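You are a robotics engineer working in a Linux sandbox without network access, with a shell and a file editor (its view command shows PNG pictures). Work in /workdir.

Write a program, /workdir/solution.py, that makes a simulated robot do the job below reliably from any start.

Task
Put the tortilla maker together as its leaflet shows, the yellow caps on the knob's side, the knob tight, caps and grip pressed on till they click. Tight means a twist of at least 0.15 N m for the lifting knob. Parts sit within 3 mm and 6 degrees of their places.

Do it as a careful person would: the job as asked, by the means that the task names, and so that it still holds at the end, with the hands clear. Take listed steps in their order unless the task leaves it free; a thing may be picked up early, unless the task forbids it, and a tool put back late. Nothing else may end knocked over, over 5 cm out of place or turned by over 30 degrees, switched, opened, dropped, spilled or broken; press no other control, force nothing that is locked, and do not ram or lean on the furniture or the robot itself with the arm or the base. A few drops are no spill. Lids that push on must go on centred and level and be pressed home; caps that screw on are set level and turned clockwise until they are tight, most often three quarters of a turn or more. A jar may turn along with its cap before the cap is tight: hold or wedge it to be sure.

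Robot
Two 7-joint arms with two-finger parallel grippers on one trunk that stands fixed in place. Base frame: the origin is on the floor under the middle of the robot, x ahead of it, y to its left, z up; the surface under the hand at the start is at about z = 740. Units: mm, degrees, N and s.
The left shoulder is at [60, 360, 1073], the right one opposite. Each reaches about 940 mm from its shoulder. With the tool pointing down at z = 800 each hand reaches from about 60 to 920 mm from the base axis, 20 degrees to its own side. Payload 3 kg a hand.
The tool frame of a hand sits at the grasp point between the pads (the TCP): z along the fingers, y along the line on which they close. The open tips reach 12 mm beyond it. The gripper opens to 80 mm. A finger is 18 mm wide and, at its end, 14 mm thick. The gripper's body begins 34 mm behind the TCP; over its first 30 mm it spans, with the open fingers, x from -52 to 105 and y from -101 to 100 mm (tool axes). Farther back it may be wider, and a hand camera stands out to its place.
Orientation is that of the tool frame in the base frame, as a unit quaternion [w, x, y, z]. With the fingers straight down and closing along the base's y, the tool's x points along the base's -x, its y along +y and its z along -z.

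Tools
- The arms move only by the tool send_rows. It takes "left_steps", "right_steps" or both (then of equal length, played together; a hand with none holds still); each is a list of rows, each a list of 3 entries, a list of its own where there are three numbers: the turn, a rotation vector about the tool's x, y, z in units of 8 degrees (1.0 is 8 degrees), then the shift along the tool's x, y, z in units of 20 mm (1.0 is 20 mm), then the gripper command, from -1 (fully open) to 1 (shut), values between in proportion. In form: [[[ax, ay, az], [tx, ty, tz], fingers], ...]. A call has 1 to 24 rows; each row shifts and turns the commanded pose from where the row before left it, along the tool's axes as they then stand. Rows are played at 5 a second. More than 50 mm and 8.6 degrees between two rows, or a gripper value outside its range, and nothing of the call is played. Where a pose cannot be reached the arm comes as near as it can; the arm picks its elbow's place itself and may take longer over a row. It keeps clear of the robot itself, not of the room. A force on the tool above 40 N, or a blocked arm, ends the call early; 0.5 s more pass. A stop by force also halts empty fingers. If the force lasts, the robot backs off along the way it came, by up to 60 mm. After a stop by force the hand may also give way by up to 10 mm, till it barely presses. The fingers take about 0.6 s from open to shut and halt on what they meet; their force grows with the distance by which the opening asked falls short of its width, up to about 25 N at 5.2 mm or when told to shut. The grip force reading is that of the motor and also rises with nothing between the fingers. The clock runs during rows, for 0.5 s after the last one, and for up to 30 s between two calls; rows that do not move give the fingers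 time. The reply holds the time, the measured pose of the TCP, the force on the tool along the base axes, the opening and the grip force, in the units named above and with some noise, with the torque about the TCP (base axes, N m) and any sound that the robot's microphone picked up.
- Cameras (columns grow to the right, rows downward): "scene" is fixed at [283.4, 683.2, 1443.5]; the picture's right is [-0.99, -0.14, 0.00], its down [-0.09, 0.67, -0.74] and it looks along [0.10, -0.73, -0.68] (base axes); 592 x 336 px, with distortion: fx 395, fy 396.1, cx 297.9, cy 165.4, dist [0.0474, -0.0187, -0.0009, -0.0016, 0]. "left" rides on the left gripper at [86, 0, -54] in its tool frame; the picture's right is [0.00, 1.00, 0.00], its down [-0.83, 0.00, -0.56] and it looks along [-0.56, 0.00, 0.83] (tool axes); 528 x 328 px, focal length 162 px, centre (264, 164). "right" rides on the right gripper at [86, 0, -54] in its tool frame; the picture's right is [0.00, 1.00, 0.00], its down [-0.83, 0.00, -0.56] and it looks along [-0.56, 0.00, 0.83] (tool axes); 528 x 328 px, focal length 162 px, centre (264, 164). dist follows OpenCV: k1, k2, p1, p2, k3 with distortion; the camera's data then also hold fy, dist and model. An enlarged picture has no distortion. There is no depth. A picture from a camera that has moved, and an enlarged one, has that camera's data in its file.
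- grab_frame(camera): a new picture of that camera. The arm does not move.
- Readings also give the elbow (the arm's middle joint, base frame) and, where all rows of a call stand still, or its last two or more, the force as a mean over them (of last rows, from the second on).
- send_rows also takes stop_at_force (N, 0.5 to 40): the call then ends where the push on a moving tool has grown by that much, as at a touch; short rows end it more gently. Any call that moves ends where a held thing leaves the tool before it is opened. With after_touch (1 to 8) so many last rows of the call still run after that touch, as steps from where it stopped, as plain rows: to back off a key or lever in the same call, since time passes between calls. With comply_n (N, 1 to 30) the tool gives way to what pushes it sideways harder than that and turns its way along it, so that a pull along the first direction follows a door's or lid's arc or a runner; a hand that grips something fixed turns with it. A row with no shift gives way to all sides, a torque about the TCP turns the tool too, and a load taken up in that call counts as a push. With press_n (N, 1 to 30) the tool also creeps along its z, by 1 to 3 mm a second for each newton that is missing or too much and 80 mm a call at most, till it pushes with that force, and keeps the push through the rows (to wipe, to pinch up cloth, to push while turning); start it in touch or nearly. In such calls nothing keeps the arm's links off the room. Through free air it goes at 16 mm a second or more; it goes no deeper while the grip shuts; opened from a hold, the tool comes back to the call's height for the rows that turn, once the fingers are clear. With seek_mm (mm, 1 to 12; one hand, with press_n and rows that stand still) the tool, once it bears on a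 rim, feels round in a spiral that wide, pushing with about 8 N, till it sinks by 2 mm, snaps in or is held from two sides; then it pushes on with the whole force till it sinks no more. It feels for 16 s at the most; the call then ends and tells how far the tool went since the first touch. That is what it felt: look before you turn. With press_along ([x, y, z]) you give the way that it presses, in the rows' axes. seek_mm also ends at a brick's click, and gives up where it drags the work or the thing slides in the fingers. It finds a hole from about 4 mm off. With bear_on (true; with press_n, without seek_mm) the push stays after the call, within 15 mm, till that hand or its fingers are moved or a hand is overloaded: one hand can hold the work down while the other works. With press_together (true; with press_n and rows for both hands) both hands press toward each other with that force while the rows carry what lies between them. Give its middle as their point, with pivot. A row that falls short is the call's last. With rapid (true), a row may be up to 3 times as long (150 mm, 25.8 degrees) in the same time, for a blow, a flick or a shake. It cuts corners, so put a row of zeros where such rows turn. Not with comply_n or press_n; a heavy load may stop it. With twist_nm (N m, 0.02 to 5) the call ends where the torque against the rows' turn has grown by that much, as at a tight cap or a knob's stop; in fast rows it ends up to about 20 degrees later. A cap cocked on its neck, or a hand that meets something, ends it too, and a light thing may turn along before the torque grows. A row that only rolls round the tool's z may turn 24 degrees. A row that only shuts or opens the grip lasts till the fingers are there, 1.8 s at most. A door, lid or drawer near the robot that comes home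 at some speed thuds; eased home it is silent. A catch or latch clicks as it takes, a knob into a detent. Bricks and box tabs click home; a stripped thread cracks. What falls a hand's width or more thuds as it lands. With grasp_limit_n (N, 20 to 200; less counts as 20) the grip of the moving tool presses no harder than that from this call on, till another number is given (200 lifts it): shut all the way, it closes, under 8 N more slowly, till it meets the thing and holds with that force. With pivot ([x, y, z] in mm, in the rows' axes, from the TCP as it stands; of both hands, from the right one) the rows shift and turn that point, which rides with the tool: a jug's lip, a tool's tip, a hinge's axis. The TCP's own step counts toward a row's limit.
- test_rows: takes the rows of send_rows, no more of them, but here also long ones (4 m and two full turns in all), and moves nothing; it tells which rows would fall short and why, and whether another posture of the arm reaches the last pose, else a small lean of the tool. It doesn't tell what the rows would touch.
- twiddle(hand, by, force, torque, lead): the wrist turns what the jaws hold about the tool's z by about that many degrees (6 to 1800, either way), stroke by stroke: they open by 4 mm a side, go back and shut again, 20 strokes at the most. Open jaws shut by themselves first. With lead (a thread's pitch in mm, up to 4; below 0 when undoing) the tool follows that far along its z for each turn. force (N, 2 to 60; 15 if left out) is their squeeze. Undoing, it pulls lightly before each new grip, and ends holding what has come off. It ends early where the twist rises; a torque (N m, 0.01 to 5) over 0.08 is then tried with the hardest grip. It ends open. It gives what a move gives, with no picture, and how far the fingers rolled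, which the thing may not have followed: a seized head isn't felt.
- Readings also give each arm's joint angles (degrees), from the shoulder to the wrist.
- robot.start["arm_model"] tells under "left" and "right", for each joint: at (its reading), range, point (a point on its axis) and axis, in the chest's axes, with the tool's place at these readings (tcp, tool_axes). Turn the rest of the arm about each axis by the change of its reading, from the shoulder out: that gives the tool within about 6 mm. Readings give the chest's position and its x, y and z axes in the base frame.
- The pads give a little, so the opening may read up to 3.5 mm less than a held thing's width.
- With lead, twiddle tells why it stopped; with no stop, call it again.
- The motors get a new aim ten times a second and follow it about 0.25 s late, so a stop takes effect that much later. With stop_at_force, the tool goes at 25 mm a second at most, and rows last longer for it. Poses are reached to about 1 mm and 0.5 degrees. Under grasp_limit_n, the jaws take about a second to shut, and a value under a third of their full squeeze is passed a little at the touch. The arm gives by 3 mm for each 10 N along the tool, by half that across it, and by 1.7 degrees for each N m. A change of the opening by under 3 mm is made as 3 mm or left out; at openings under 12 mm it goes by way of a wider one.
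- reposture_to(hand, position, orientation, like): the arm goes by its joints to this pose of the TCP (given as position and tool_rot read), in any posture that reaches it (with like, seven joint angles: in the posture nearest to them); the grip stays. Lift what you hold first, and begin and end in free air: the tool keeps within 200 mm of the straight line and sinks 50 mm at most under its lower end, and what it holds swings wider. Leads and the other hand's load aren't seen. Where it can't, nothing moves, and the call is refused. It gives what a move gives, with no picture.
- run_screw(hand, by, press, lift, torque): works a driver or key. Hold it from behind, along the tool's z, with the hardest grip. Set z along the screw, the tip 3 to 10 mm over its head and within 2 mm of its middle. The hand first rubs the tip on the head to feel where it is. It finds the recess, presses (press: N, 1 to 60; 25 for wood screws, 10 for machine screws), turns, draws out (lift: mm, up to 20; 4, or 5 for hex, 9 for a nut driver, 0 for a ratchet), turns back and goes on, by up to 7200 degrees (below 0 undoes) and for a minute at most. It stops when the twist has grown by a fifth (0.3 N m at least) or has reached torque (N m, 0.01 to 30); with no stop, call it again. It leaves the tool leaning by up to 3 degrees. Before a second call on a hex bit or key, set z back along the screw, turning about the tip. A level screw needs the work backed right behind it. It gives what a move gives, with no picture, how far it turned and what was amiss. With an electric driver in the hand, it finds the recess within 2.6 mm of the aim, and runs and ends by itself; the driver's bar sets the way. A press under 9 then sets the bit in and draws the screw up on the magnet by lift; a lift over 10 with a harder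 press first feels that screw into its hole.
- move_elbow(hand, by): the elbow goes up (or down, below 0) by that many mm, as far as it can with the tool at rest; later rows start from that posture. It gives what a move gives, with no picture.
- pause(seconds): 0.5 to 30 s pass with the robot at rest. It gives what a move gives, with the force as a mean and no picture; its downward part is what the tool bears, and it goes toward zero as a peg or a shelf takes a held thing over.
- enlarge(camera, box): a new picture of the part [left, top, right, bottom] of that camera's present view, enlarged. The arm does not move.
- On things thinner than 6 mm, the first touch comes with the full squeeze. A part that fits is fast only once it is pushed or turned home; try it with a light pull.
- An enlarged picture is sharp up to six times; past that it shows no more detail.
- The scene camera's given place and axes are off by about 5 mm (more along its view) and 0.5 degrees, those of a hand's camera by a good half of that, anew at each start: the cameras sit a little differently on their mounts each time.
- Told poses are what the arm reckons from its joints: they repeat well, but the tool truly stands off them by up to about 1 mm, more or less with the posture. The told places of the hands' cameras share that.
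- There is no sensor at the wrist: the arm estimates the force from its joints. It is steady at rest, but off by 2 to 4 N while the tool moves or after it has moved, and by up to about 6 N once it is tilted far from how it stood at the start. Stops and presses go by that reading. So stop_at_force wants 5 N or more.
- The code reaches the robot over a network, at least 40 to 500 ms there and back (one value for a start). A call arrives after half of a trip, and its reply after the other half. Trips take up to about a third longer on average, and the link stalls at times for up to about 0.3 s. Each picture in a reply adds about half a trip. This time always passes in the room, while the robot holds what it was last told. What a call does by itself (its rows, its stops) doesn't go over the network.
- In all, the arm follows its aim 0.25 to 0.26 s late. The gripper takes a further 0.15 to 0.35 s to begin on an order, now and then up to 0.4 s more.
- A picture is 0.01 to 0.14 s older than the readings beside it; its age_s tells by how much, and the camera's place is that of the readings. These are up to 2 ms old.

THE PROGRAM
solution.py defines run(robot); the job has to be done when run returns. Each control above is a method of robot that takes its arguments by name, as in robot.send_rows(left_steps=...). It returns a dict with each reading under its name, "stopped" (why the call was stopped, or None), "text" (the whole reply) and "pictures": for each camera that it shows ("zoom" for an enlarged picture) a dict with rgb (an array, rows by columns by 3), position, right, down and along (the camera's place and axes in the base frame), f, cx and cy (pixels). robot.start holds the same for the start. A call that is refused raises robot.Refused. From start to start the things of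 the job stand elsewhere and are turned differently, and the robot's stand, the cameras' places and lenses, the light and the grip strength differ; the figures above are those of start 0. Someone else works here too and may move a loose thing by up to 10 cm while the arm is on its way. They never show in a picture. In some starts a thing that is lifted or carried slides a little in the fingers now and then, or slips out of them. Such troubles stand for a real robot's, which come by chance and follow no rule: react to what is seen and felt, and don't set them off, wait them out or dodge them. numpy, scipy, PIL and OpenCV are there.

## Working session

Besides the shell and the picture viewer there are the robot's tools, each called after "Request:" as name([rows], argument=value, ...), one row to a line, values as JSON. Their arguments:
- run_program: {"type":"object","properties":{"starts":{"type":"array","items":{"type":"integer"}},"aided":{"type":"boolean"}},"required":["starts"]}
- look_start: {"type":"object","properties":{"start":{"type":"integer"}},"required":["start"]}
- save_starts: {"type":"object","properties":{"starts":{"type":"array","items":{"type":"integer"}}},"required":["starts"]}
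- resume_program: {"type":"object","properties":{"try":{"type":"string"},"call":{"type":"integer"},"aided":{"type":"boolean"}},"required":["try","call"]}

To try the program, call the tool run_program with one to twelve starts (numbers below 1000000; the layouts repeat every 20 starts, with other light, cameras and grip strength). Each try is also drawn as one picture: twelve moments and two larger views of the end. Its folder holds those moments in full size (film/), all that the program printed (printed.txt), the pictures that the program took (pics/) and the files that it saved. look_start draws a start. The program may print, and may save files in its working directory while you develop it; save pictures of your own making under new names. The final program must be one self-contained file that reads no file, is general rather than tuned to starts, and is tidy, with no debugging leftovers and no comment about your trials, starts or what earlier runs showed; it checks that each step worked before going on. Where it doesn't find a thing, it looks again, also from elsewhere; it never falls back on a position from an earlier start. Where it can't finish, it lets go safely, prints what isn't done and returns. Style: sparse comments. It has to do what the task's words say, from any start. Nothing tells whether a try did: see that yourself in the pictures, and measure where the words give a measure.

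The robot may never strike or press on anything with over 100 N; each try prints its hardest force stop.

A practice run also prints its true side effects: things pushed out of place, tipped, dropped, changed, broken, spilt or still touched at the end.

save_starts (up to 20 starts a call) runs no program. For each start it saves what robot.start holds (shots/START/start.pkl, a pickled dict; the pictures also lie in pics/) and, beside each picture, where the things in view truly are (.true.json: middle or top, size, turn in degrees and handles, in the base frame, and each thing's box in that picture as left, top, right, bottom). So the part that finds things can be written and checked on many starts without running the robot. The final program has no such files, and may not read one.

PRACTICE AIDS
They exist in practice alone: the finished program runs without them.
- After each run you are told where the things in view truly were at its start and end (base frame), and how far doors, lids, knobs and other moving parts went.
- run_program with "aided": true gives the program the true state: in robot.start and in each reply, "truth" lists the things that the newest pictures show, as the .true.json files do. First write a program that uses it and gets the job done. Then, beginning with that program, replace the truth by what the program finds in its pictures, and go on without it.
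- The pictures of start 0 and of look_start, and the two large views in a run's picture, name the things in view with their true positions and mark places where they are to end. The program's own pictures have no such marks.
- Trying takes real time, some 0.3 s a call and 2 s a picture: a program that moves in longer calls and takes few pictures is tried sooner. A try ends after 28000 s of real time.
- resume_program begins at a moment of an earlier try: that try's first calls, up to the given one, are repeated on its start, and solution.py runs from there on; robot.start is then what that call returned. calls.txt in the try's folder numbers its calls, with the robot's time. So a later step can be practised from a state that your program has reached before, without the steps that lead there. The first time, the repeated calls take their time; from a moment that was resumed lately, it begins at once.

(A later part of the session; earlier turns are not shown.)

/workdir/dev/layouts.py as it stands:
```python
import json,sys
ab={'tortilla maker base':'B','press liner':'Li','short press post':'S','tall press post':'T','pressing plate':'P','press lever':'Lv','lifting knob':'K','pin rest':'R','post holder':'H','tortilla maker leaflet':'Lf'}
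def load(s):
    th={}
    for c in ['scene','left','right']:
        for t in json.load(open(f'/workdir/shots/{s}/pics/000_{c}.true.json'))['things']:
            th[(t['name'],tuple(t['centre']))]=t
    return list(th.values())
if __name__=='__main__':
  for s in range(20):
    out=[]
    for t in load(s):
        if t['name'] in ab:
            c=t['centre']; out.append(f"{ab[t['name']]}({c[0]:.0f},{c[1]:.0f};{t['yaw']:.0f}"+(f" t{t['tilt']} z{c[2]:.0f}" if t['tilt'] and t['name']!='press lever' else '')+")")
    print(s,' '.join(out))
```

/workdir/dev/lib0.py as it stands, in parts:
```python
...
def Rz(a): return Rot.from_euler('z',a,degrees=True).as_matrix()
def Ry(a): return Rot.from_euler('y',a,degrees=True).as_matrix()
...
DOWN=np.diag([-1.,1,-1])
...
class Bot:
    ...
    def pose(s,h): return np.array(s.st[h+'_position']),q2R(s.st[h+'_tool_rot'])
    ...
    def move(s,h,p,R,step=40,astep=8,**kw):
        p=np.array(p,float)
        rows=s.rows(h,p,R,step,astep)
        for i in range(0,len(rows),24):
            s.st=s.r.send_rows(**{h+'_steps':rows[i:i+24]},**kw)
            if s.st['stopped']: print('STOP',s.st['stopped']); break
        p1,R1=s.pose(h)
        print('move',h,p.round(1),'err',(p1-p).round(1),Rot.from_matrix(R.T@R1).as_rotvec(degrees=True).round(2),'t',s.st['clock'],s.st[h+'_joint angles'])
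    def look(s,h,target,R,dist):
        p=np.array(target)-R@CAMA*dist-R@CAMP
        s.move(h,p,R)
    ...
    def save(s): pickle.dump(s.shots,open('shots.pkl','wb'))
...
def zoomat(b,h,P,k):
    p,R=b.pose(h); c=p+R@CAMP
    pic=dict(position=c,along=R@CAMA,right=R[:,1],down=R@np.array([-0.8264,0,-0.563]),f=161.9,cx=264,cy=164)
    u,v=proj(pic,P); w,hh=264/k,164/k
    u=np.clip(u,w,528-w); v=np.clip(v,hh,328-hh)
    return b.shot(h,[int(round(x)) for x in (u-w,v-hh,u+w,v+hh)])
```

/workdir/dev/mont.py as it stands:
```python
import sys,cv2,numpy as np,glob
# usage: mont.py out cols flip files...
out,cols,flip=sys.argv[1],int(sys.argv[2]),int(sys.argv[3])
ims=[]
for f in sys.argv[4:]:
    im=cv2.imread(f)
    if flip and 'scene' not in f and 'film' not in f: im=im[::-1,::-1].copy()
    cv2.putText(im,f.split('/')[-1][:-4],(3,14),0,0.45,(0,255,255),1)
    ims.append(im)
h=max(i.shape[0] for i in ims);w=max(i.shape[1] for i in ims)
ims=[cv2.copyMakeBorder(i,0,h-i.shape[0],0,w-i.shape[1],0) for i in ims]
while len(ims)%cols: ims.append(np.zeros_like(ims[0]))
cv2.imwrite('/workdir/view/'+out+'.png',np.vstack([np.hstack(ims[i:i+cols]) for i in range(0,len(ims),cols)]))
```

View /workdir/view/a.png

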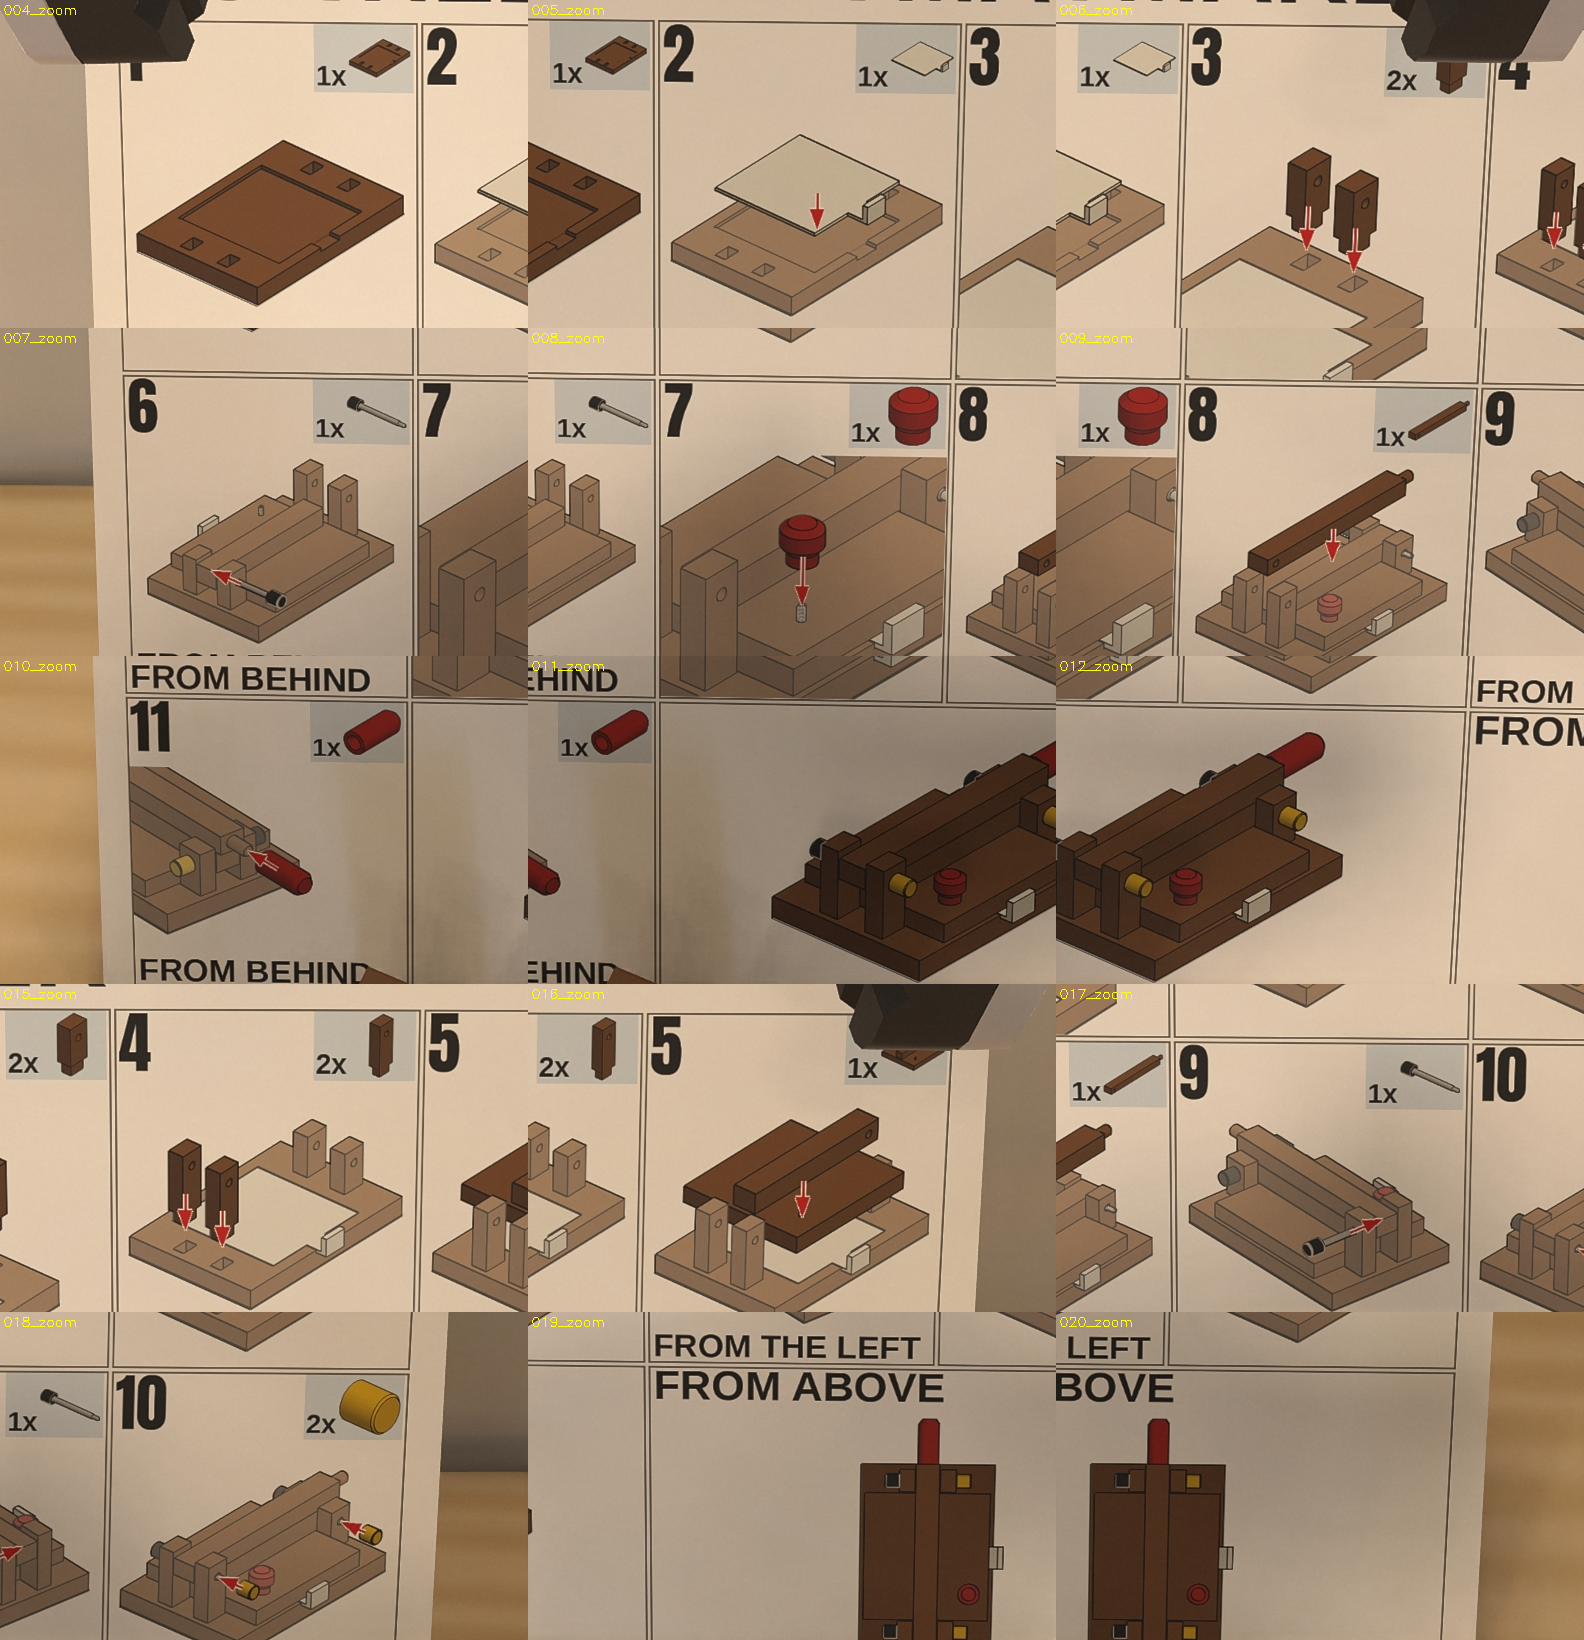

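```bash
cd /workdir; cat dev/lib0.py > solution.py; cat >> solution.py <<'E'
def run(robot):
    b=Bot(robot)
    V=Ry(34.27)@DOWN
    def see(h,P,R,d,ks):
        b.look(h,P,R,d); b.st=robot.pause(seconds=0.7)
        for k in ks:
            if np.isscalar(k): zoomat(b,h,P,k)
            else: zoomat(b,h,k[:3],k[3])
    b.move('left',[450,300,1050],DOWN)
    see('right',[455,-65,764],V,300,[1.5,[555,-65,764,5],[355,-65,764,5],[455,-140,764,5]])
    see('right',[485,-307,742],V,280,[2.5,[490,-230,750,6]])
    see('right',[322,-284,750],V,250,[2.5,[300,-220,755,6],[300,-310,755,6],[361,-287,759,6],[332,-429,754,6]])
    see('right',[322,-284,750],DOWN,220,[2.5,[300,-220,755,6],[300,-310,755,6],[361,-287,759,6],[332,-429,754,6],[490,-230,750,6]])
    see('right',[322,-284,750],Rz(-80)@Ry(-15)@DOWN,250,[2.5,[300,-220,755,6],[300,-310,755,6],[361,-287,759,6],[332,-429,754,6],[490,-230,750,6]])
    b.move('right',[450,-350,1050],DOWN)
    see('left',[496,143,764],V,300,[2,[440,90,764,6],[580,143,780,6],[420,300,762,6],[660,258,762,6]])
    see('left',[330,147,764],V,300,[3,[257,96,830,6],[302,307,806,6]])
    see('left',[496,143,764],Rz(-80)@Ry(-25)@DOWN,400,[2,[440,90,764,6],[580,143,780,6],[420,300,762,6],[660,258,762,6],[302,307,773,6]])
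    b.save()
E
```

```text
(no output)
```

Request:
run_program(starts=[0], aided=true)

```text
start 0: the program ran to its end; ended at 36 s after 55 calls; force stops 0; side effects: none; picture: runs/005_start0/film.png
truly, at the start (base frame, mm): tortilla maker base middle [455.0, -65.0, 752.0], turned -90.0 degrees; press liner middle [485.0, -307.0, 751.0], turned 86.0 degrees; short press post middle [302.0, 307.0, 773.0], turned 173.0 degrees; short press post middle [275.0, -84.0, 773.0], turned 129.0 degrees; tall press post middle [257.0, 96.0, 785.0], turned -10.0 degrees; tall press post middle [672.0, 70.0, 785.0], turned -20.0 degrees; pressing plate middle [496.0, 143.0, 762.0], turned -90.0 degrees; press lever middle [542.0, 279.0, 751.0], turned -100.0 degrees; hinge pin middle [283.0, -242.0, 755.0], turned -4.0 degrees; hinge pin middle [323.0, -245.0, 755.0], turned -4.0 degrees; lifting knob middle [332.0, -429.0, 754.0], turned 81.0 degrees; pin cap middle [274.0, -332.0, 755.0], turned -5.0 degrees; pin cap middle [314.0, -335.0, 755.0], turned -5.0 degrees; lever grip middle [361.0, -287.0, 759.0], turned -5.0 degrees; pin rest middle [322.0, -284.0, 747.0], turned -95.0 degrees; post holder middle [330.0, 147.0, 750.0], turned -90.0 degrees
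truly, at the end (base frame, mm): tortilla maker base middle [455.0, -65.0, 752.0], turned -90.0 degrees; press liner middle [485.0, -307.0, 751.0], turned 86.0 degrees; short press post middle [302.0, 307.0, 773.0], turned 173.0 degrees; short press post middle [275.0, -84.0, 773.0], turned 129.0 degrees; tall press post middle [257.0, 96.0, 785.0], turned -10.0 degrees; tall press post middle [672.0, 70.0, 785.0], turned -20.0 degrees; pressing plate middle [496.0, 143.0, 762.0], turned -90.0 degrees; press lever middle [542.0, 279.0, 751.0], turned -100.0 degrees; hinge pin middle [283.0, -242.0, 755.0], turned -4.0 degrees; hinge pin middle [323.0, -245.0, 755.0], turned -4.0 degrees; lifting knob middle [332.0, -429.0, 754.0], turned 81.0 degrees; pin cap middle [274.0, -332.0, 755.0], turned -5.0 degrees; pin cap middle [314.0, -335.0, 755.0], turned -5.0 degrees; lever grip middle [361.0, -287.0, 759.0], turned -5.0 degrees; red tape gun middle [455.0, 517.0, 769.0], turned 5.0 degrees; post holder middle [330.0, 147.0, 750.0], turned -90.0 degrees
move left [ 450.  300. 1050.] err [0.  0.3 0. ] [ 0.23 -0.11  0.  ] t 1.8 [15.2, -25.8, -6.3, 148.1, -3.0, 57.5, 11.1]
move right [495.7 -65.  970.9] err [0.  0.5 0.1] [0.11 0.03 0.03] t 3.7 [13.8, 21.5, 16.3, 104.2, 10.6, 85.3, 26.9]
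move right [ 525.7 -307.   928.9] err [-0.3  0.1  0.1] [-0.25 -0.08  0.04] t 7.5 [-0.1, 17.5, 5.6, 115.4, 1.7, 81.3, 5.0]
move right [ 362.7 -284.   906.9] err [0.  0.1 0.2] [0.08 0.28 0.14] t 10.6 [2.5, -3.2, 8.3, 147.9, 6.8, 69.4, 6.3]
move right [ 284.1 -284.   877.8] err [22.4 -0.6  7.8] [-0.23  9.87 -0.23] t 14.0 [-10.5, -28.5, 33.8, 173.8, 27.8, 43.7, -4.1]
move right [ 306.  -193.   883.2] err [-0.1  0.  -1.2] [-0.26 -0.2   0.3 ] t 18.7 [-23.1, -50.1, 81.1, 166.0, 51.4, 50.6, 86.2]
move right [ 450. -350. 1050.] err [1.4 0.7 0.3] [ 0.    0.46 -0.11] t 23.5 [-32.0, -30.2, 31.7, 147.5, 17.6, 60.6, -13.0]
move left [536.7 143.  970.9] err [-1.2 -0.8 -0.4] [-0.32  0.28  0.26] t 25.1 [20.9, 21.8, -0.7, 102.2, 11.2, 88.9, 16.3]
move left [370.7 147.  970.9] err [-0.1  0.2  0.2] [ 0.32 -0.19 -0.26] t 28.7 [24.1, -3.0, 2.9, 136.4, 15.4, 78.0, 19.7]
move left [453.8 382.3 955.8] err [ 1.3 -0.5  0.6] [-0.1   0.15  0.47] t 33.8 [27.4, -18.6, -39.1, 155.2, 20.3, 41.3, -106.2]
```

```bash
cd /workdir; F=(runs/005_start0/pics/*zoom.png); python3 dev/mont.py a 3 1 ${F[@]:0:12};  python3 dev/mont.py b 3 1 ${F[@]:12:12}; python3 dev/mont.py c 3 1 ${F[@]:24:15}
```

```text
(no output)
```

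View /workdir/view/a.png

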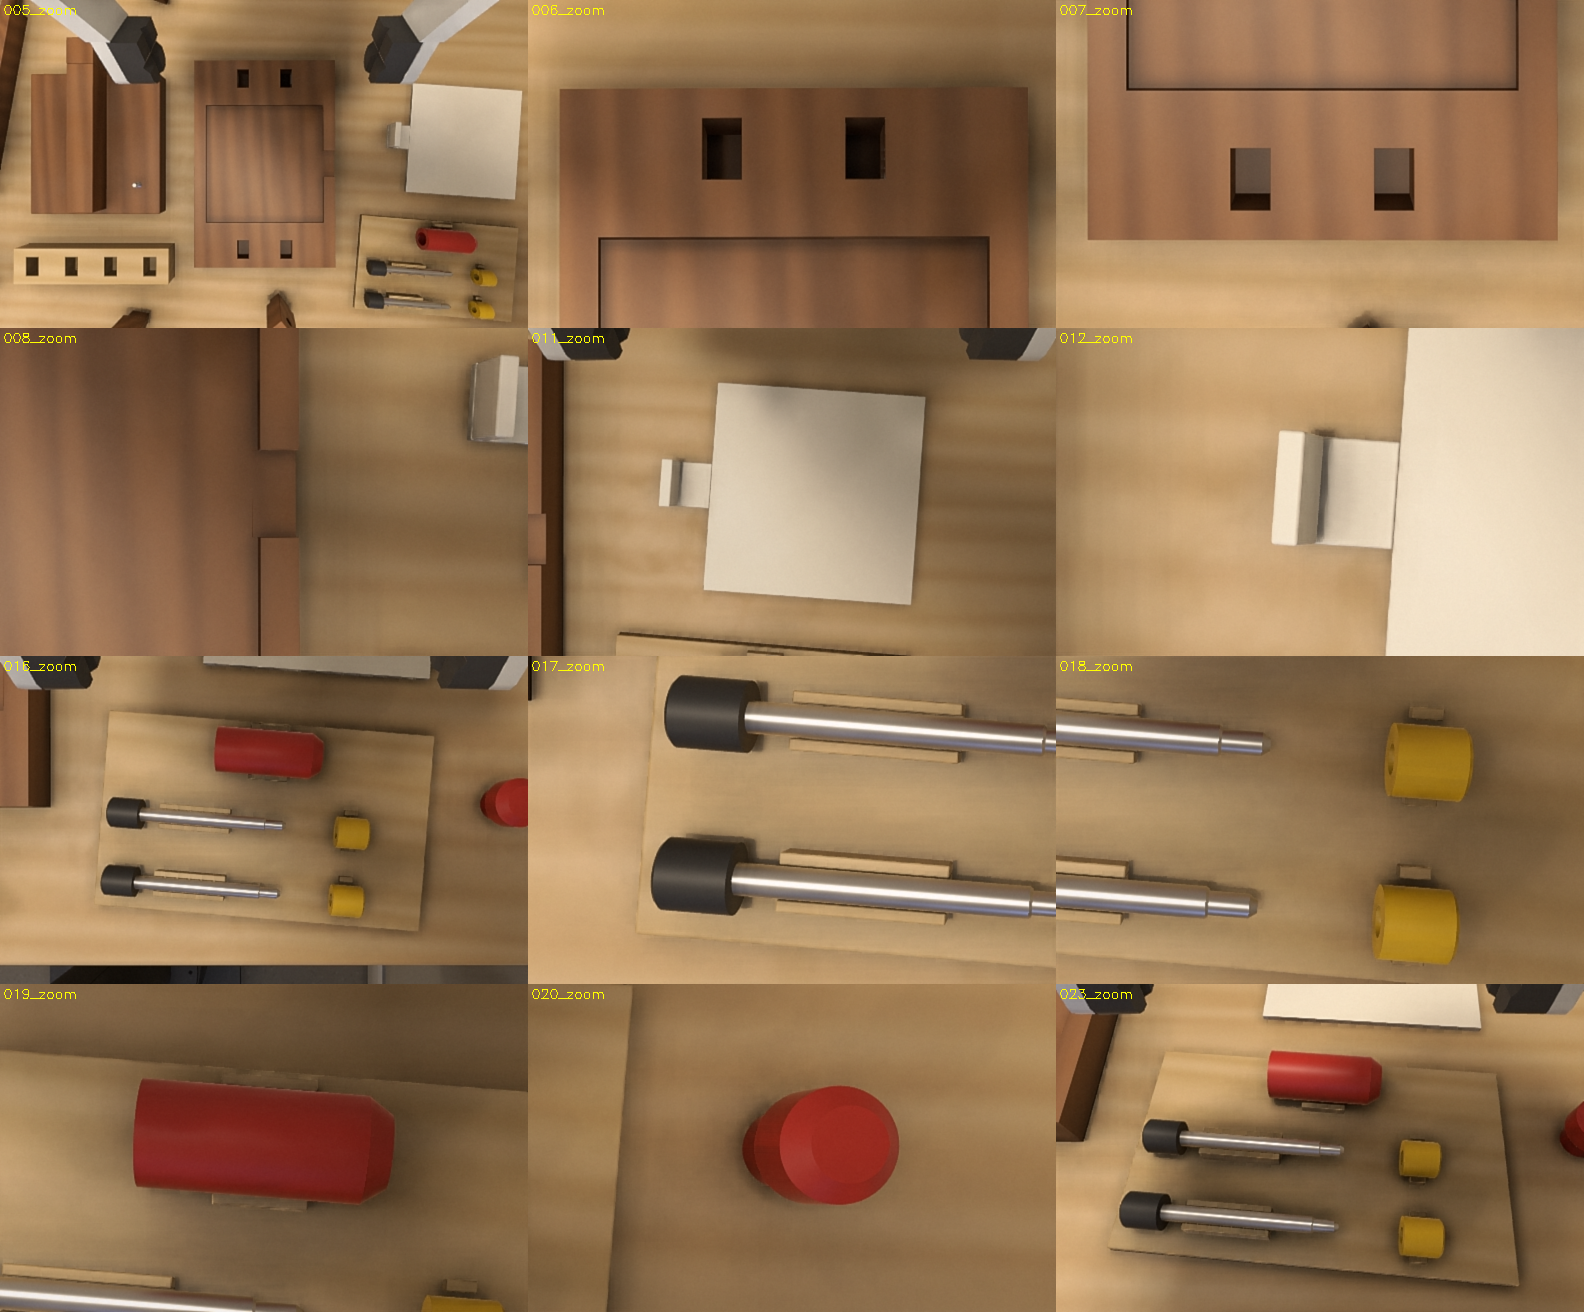

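View /workdir/view/b.png

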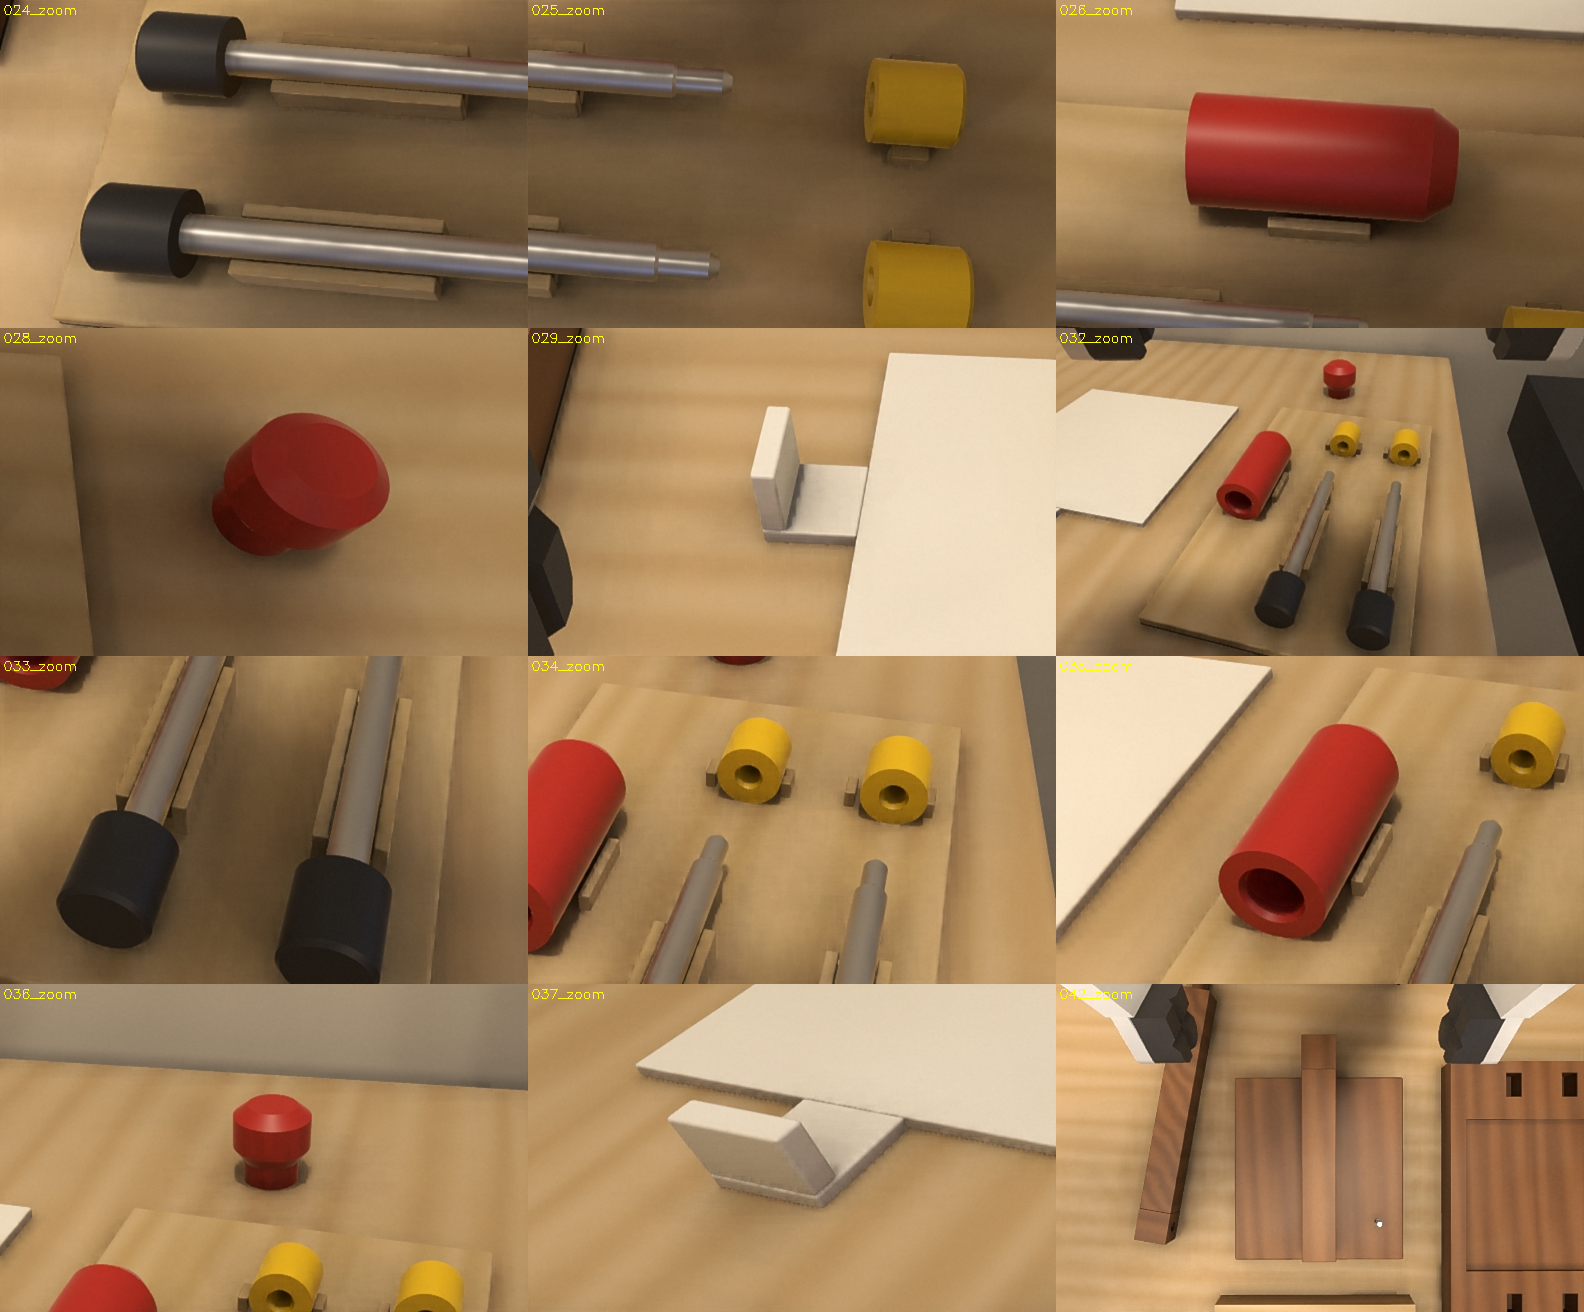

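View /workdir/view/c.png

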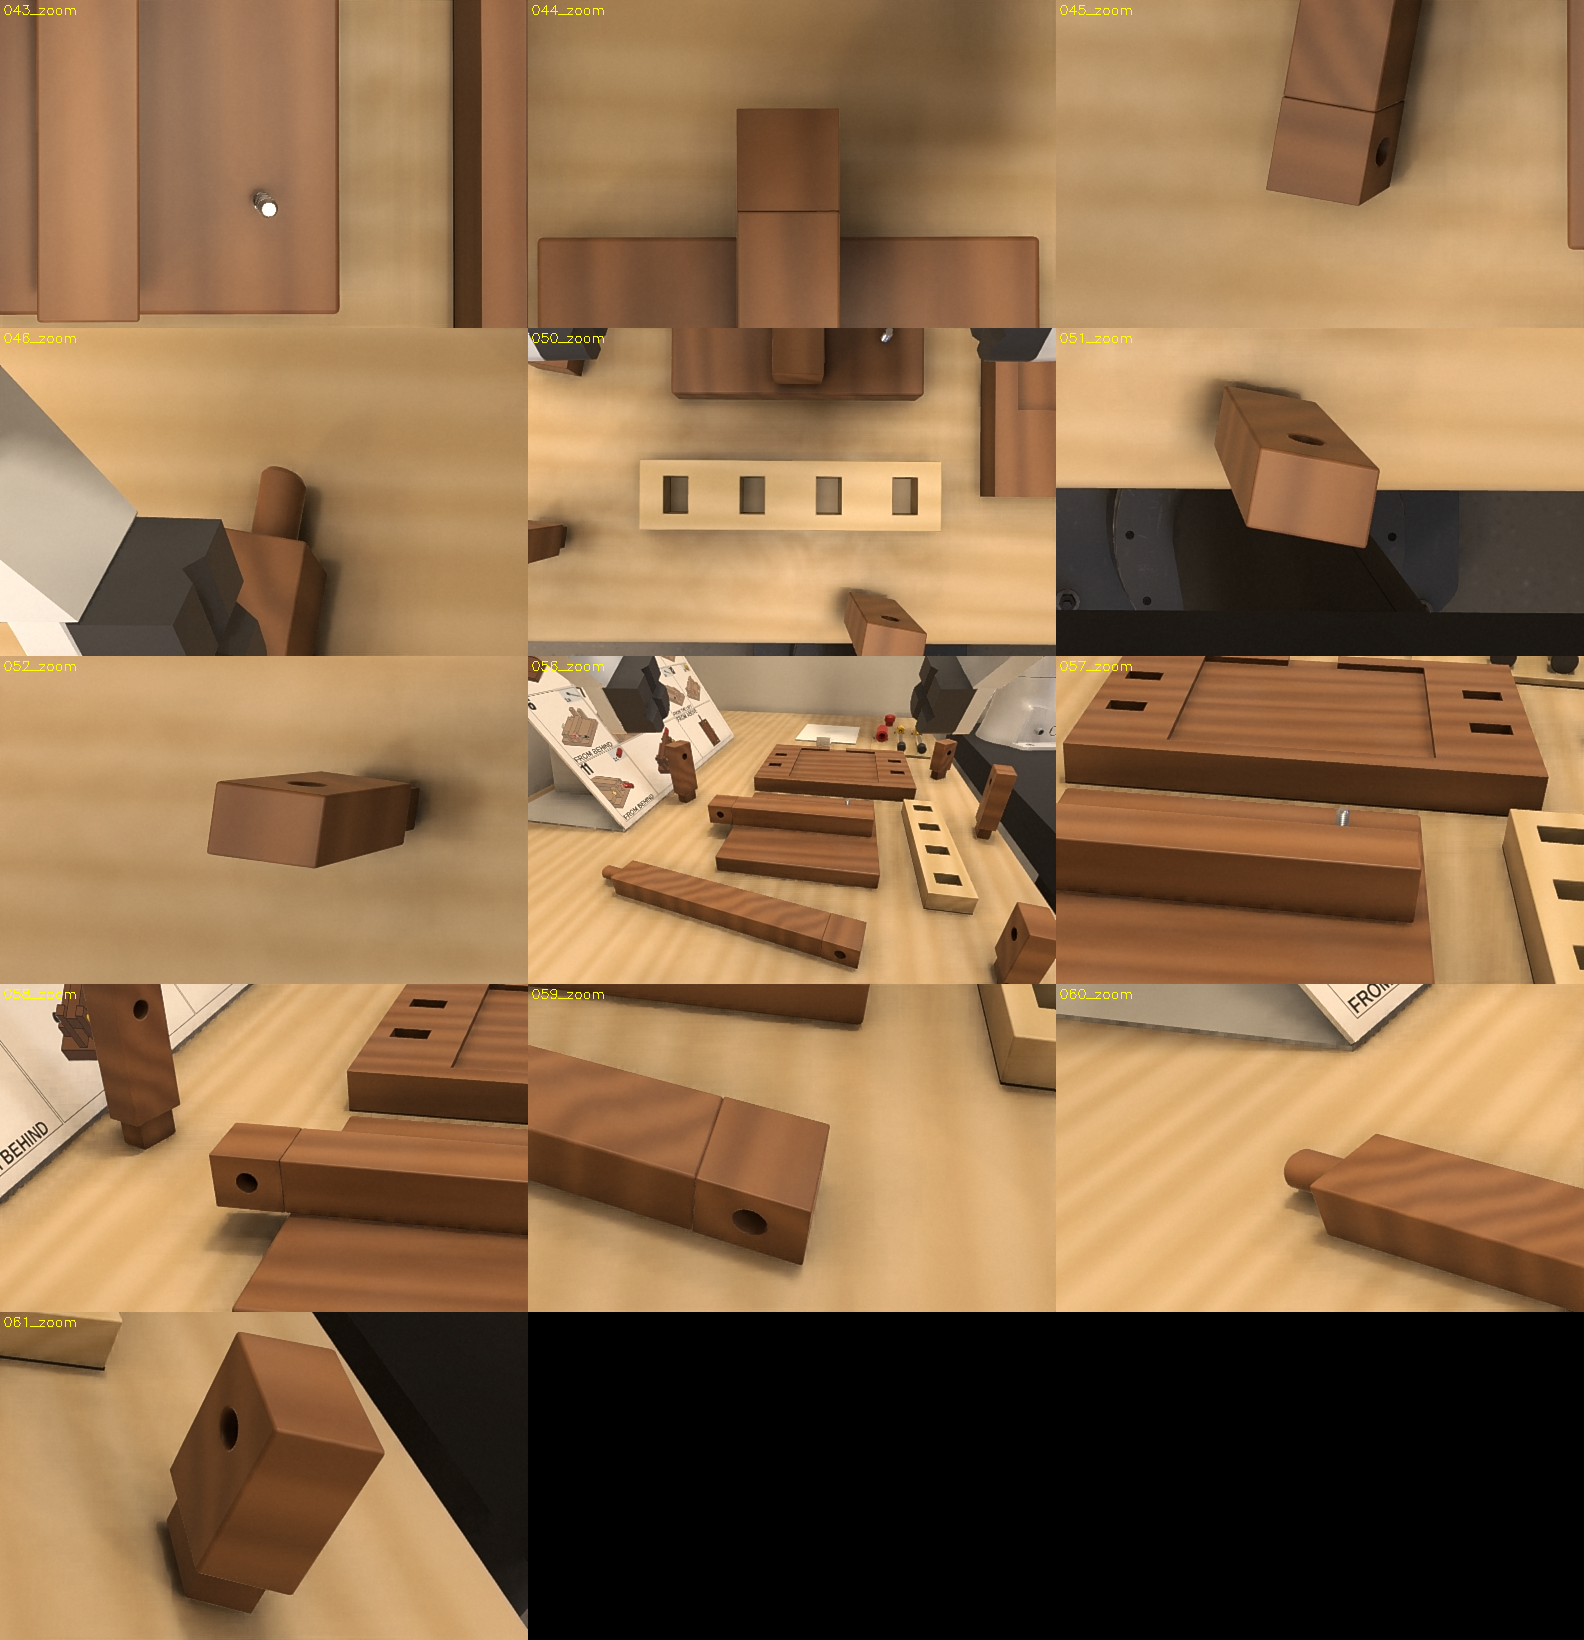

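```bash
cd /workdir
cat dev/lib0.py > solution.py; cat >> solution.py <<'E'
def run(robot):
    b=Bot(robot)
    Z=[[0,0,0],[0,0,0],-1]
    def show(tag,r,h='right'):
        print(tag,r['clock'],r[h+'_position'],r[h+'_tool_rot'],r[h+'_force'],r[h+'_finger_gap'],r[h+'_grasp_force'],r[h+'_joint angles']); b.st=r
    b.move('left',[450,300,1050],DOWN)
    show('0',b.st)
    show('mv',robot.send_rows(right_steps=[[[0,0,0],[0,2,0],-1]]*3))
    for i in range(3): show('zero',robot.send_rows(right_steps=[Z]))
    show('mv',robot.send_rows(right_steps=[[[0,0,0],[1,0,0],-1]]*1))
    for i in range(3): show('pause',robot.pause(seconds=0.5))
    for i in range(5): show('0.2',robot.send_rows(right_steps=[[[0,0,0],[0,0.01,0],-1]]))
    for i in range(3): show('pause',robot.pause(seconds=0.5))
    for i in range(5): show('-0.2',robot.send_rows(right_steps=[[[0,0,0],[0,-0.01,0],-1]]))
    for i in range(3): show('pause',robot.pause(seconds=1))
    r=robot.test_rows(right_steps=[[[0,0,0],[-10,0,0],-1]]*3); print({k:v for k,v in r.items() if k!='truth'})
    r=robot.test_rows(right_steps=[[[0,0,5],[0,0,0],-1]]*5); print({k:v for k,v in r.items() if k!='truth'})
    r=robot.test_rows(right_steps=[[[0,0,1],[0,0,0],-1]]*2); print({k:v for k,v in r.items() if k!='truth'})
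    B=[t for t in robot.start['truth'] if t['name']=='tortilla maker base'][0]['centre']; P=np.array([B[0],B[1],764.])
    for h,sg in (('right',1),('left',-1)):
        b.move(h,[520,-330*sg,1000],Ry(20)@DOWN)
        for g in (-1,-0.3,0.4,1,-1):
            b.g[h]=g
            show('grip',robot.send_rows(**{h+'_steps':[[[0,0,0],[0,0,0],g]]*3}),h)
            w=b.st[h+'_finger_gap']/2
            zoomat(b,h,b.pose(h)[0]+b.pose(h)[1]@np.array([5,w+8,0]),6)
            zoomat(b,h,b.pose(h)[0]+b.pose(h)[1]@np.array([5,-w-8,0]),6)
            zoomat(b,h,b.pose(h)[0]+b.pose(h)[1]@np.array([5,0,-10]),2)
        for yaw,tilt in ((0,34),(0,0),(-50,10),(40,15),(90,30),(90,-10),(150,10),(190,20),(60,-10)):
            R=Rz(yaw*sg)@Ry(tilt)@DOWN
            b.look(h,P,R,300); b.st=robot.pause(seconds=1.5)
            zoomat(b,h,P,2)
            zoomat(b,h,P+[100,0,0],4);zoomat(b,h,P-[100,0,0],4)
        b.move(h,[450,-330*sg,1050],DOWN)
    b.save()
E
```

```text
(no output)
```

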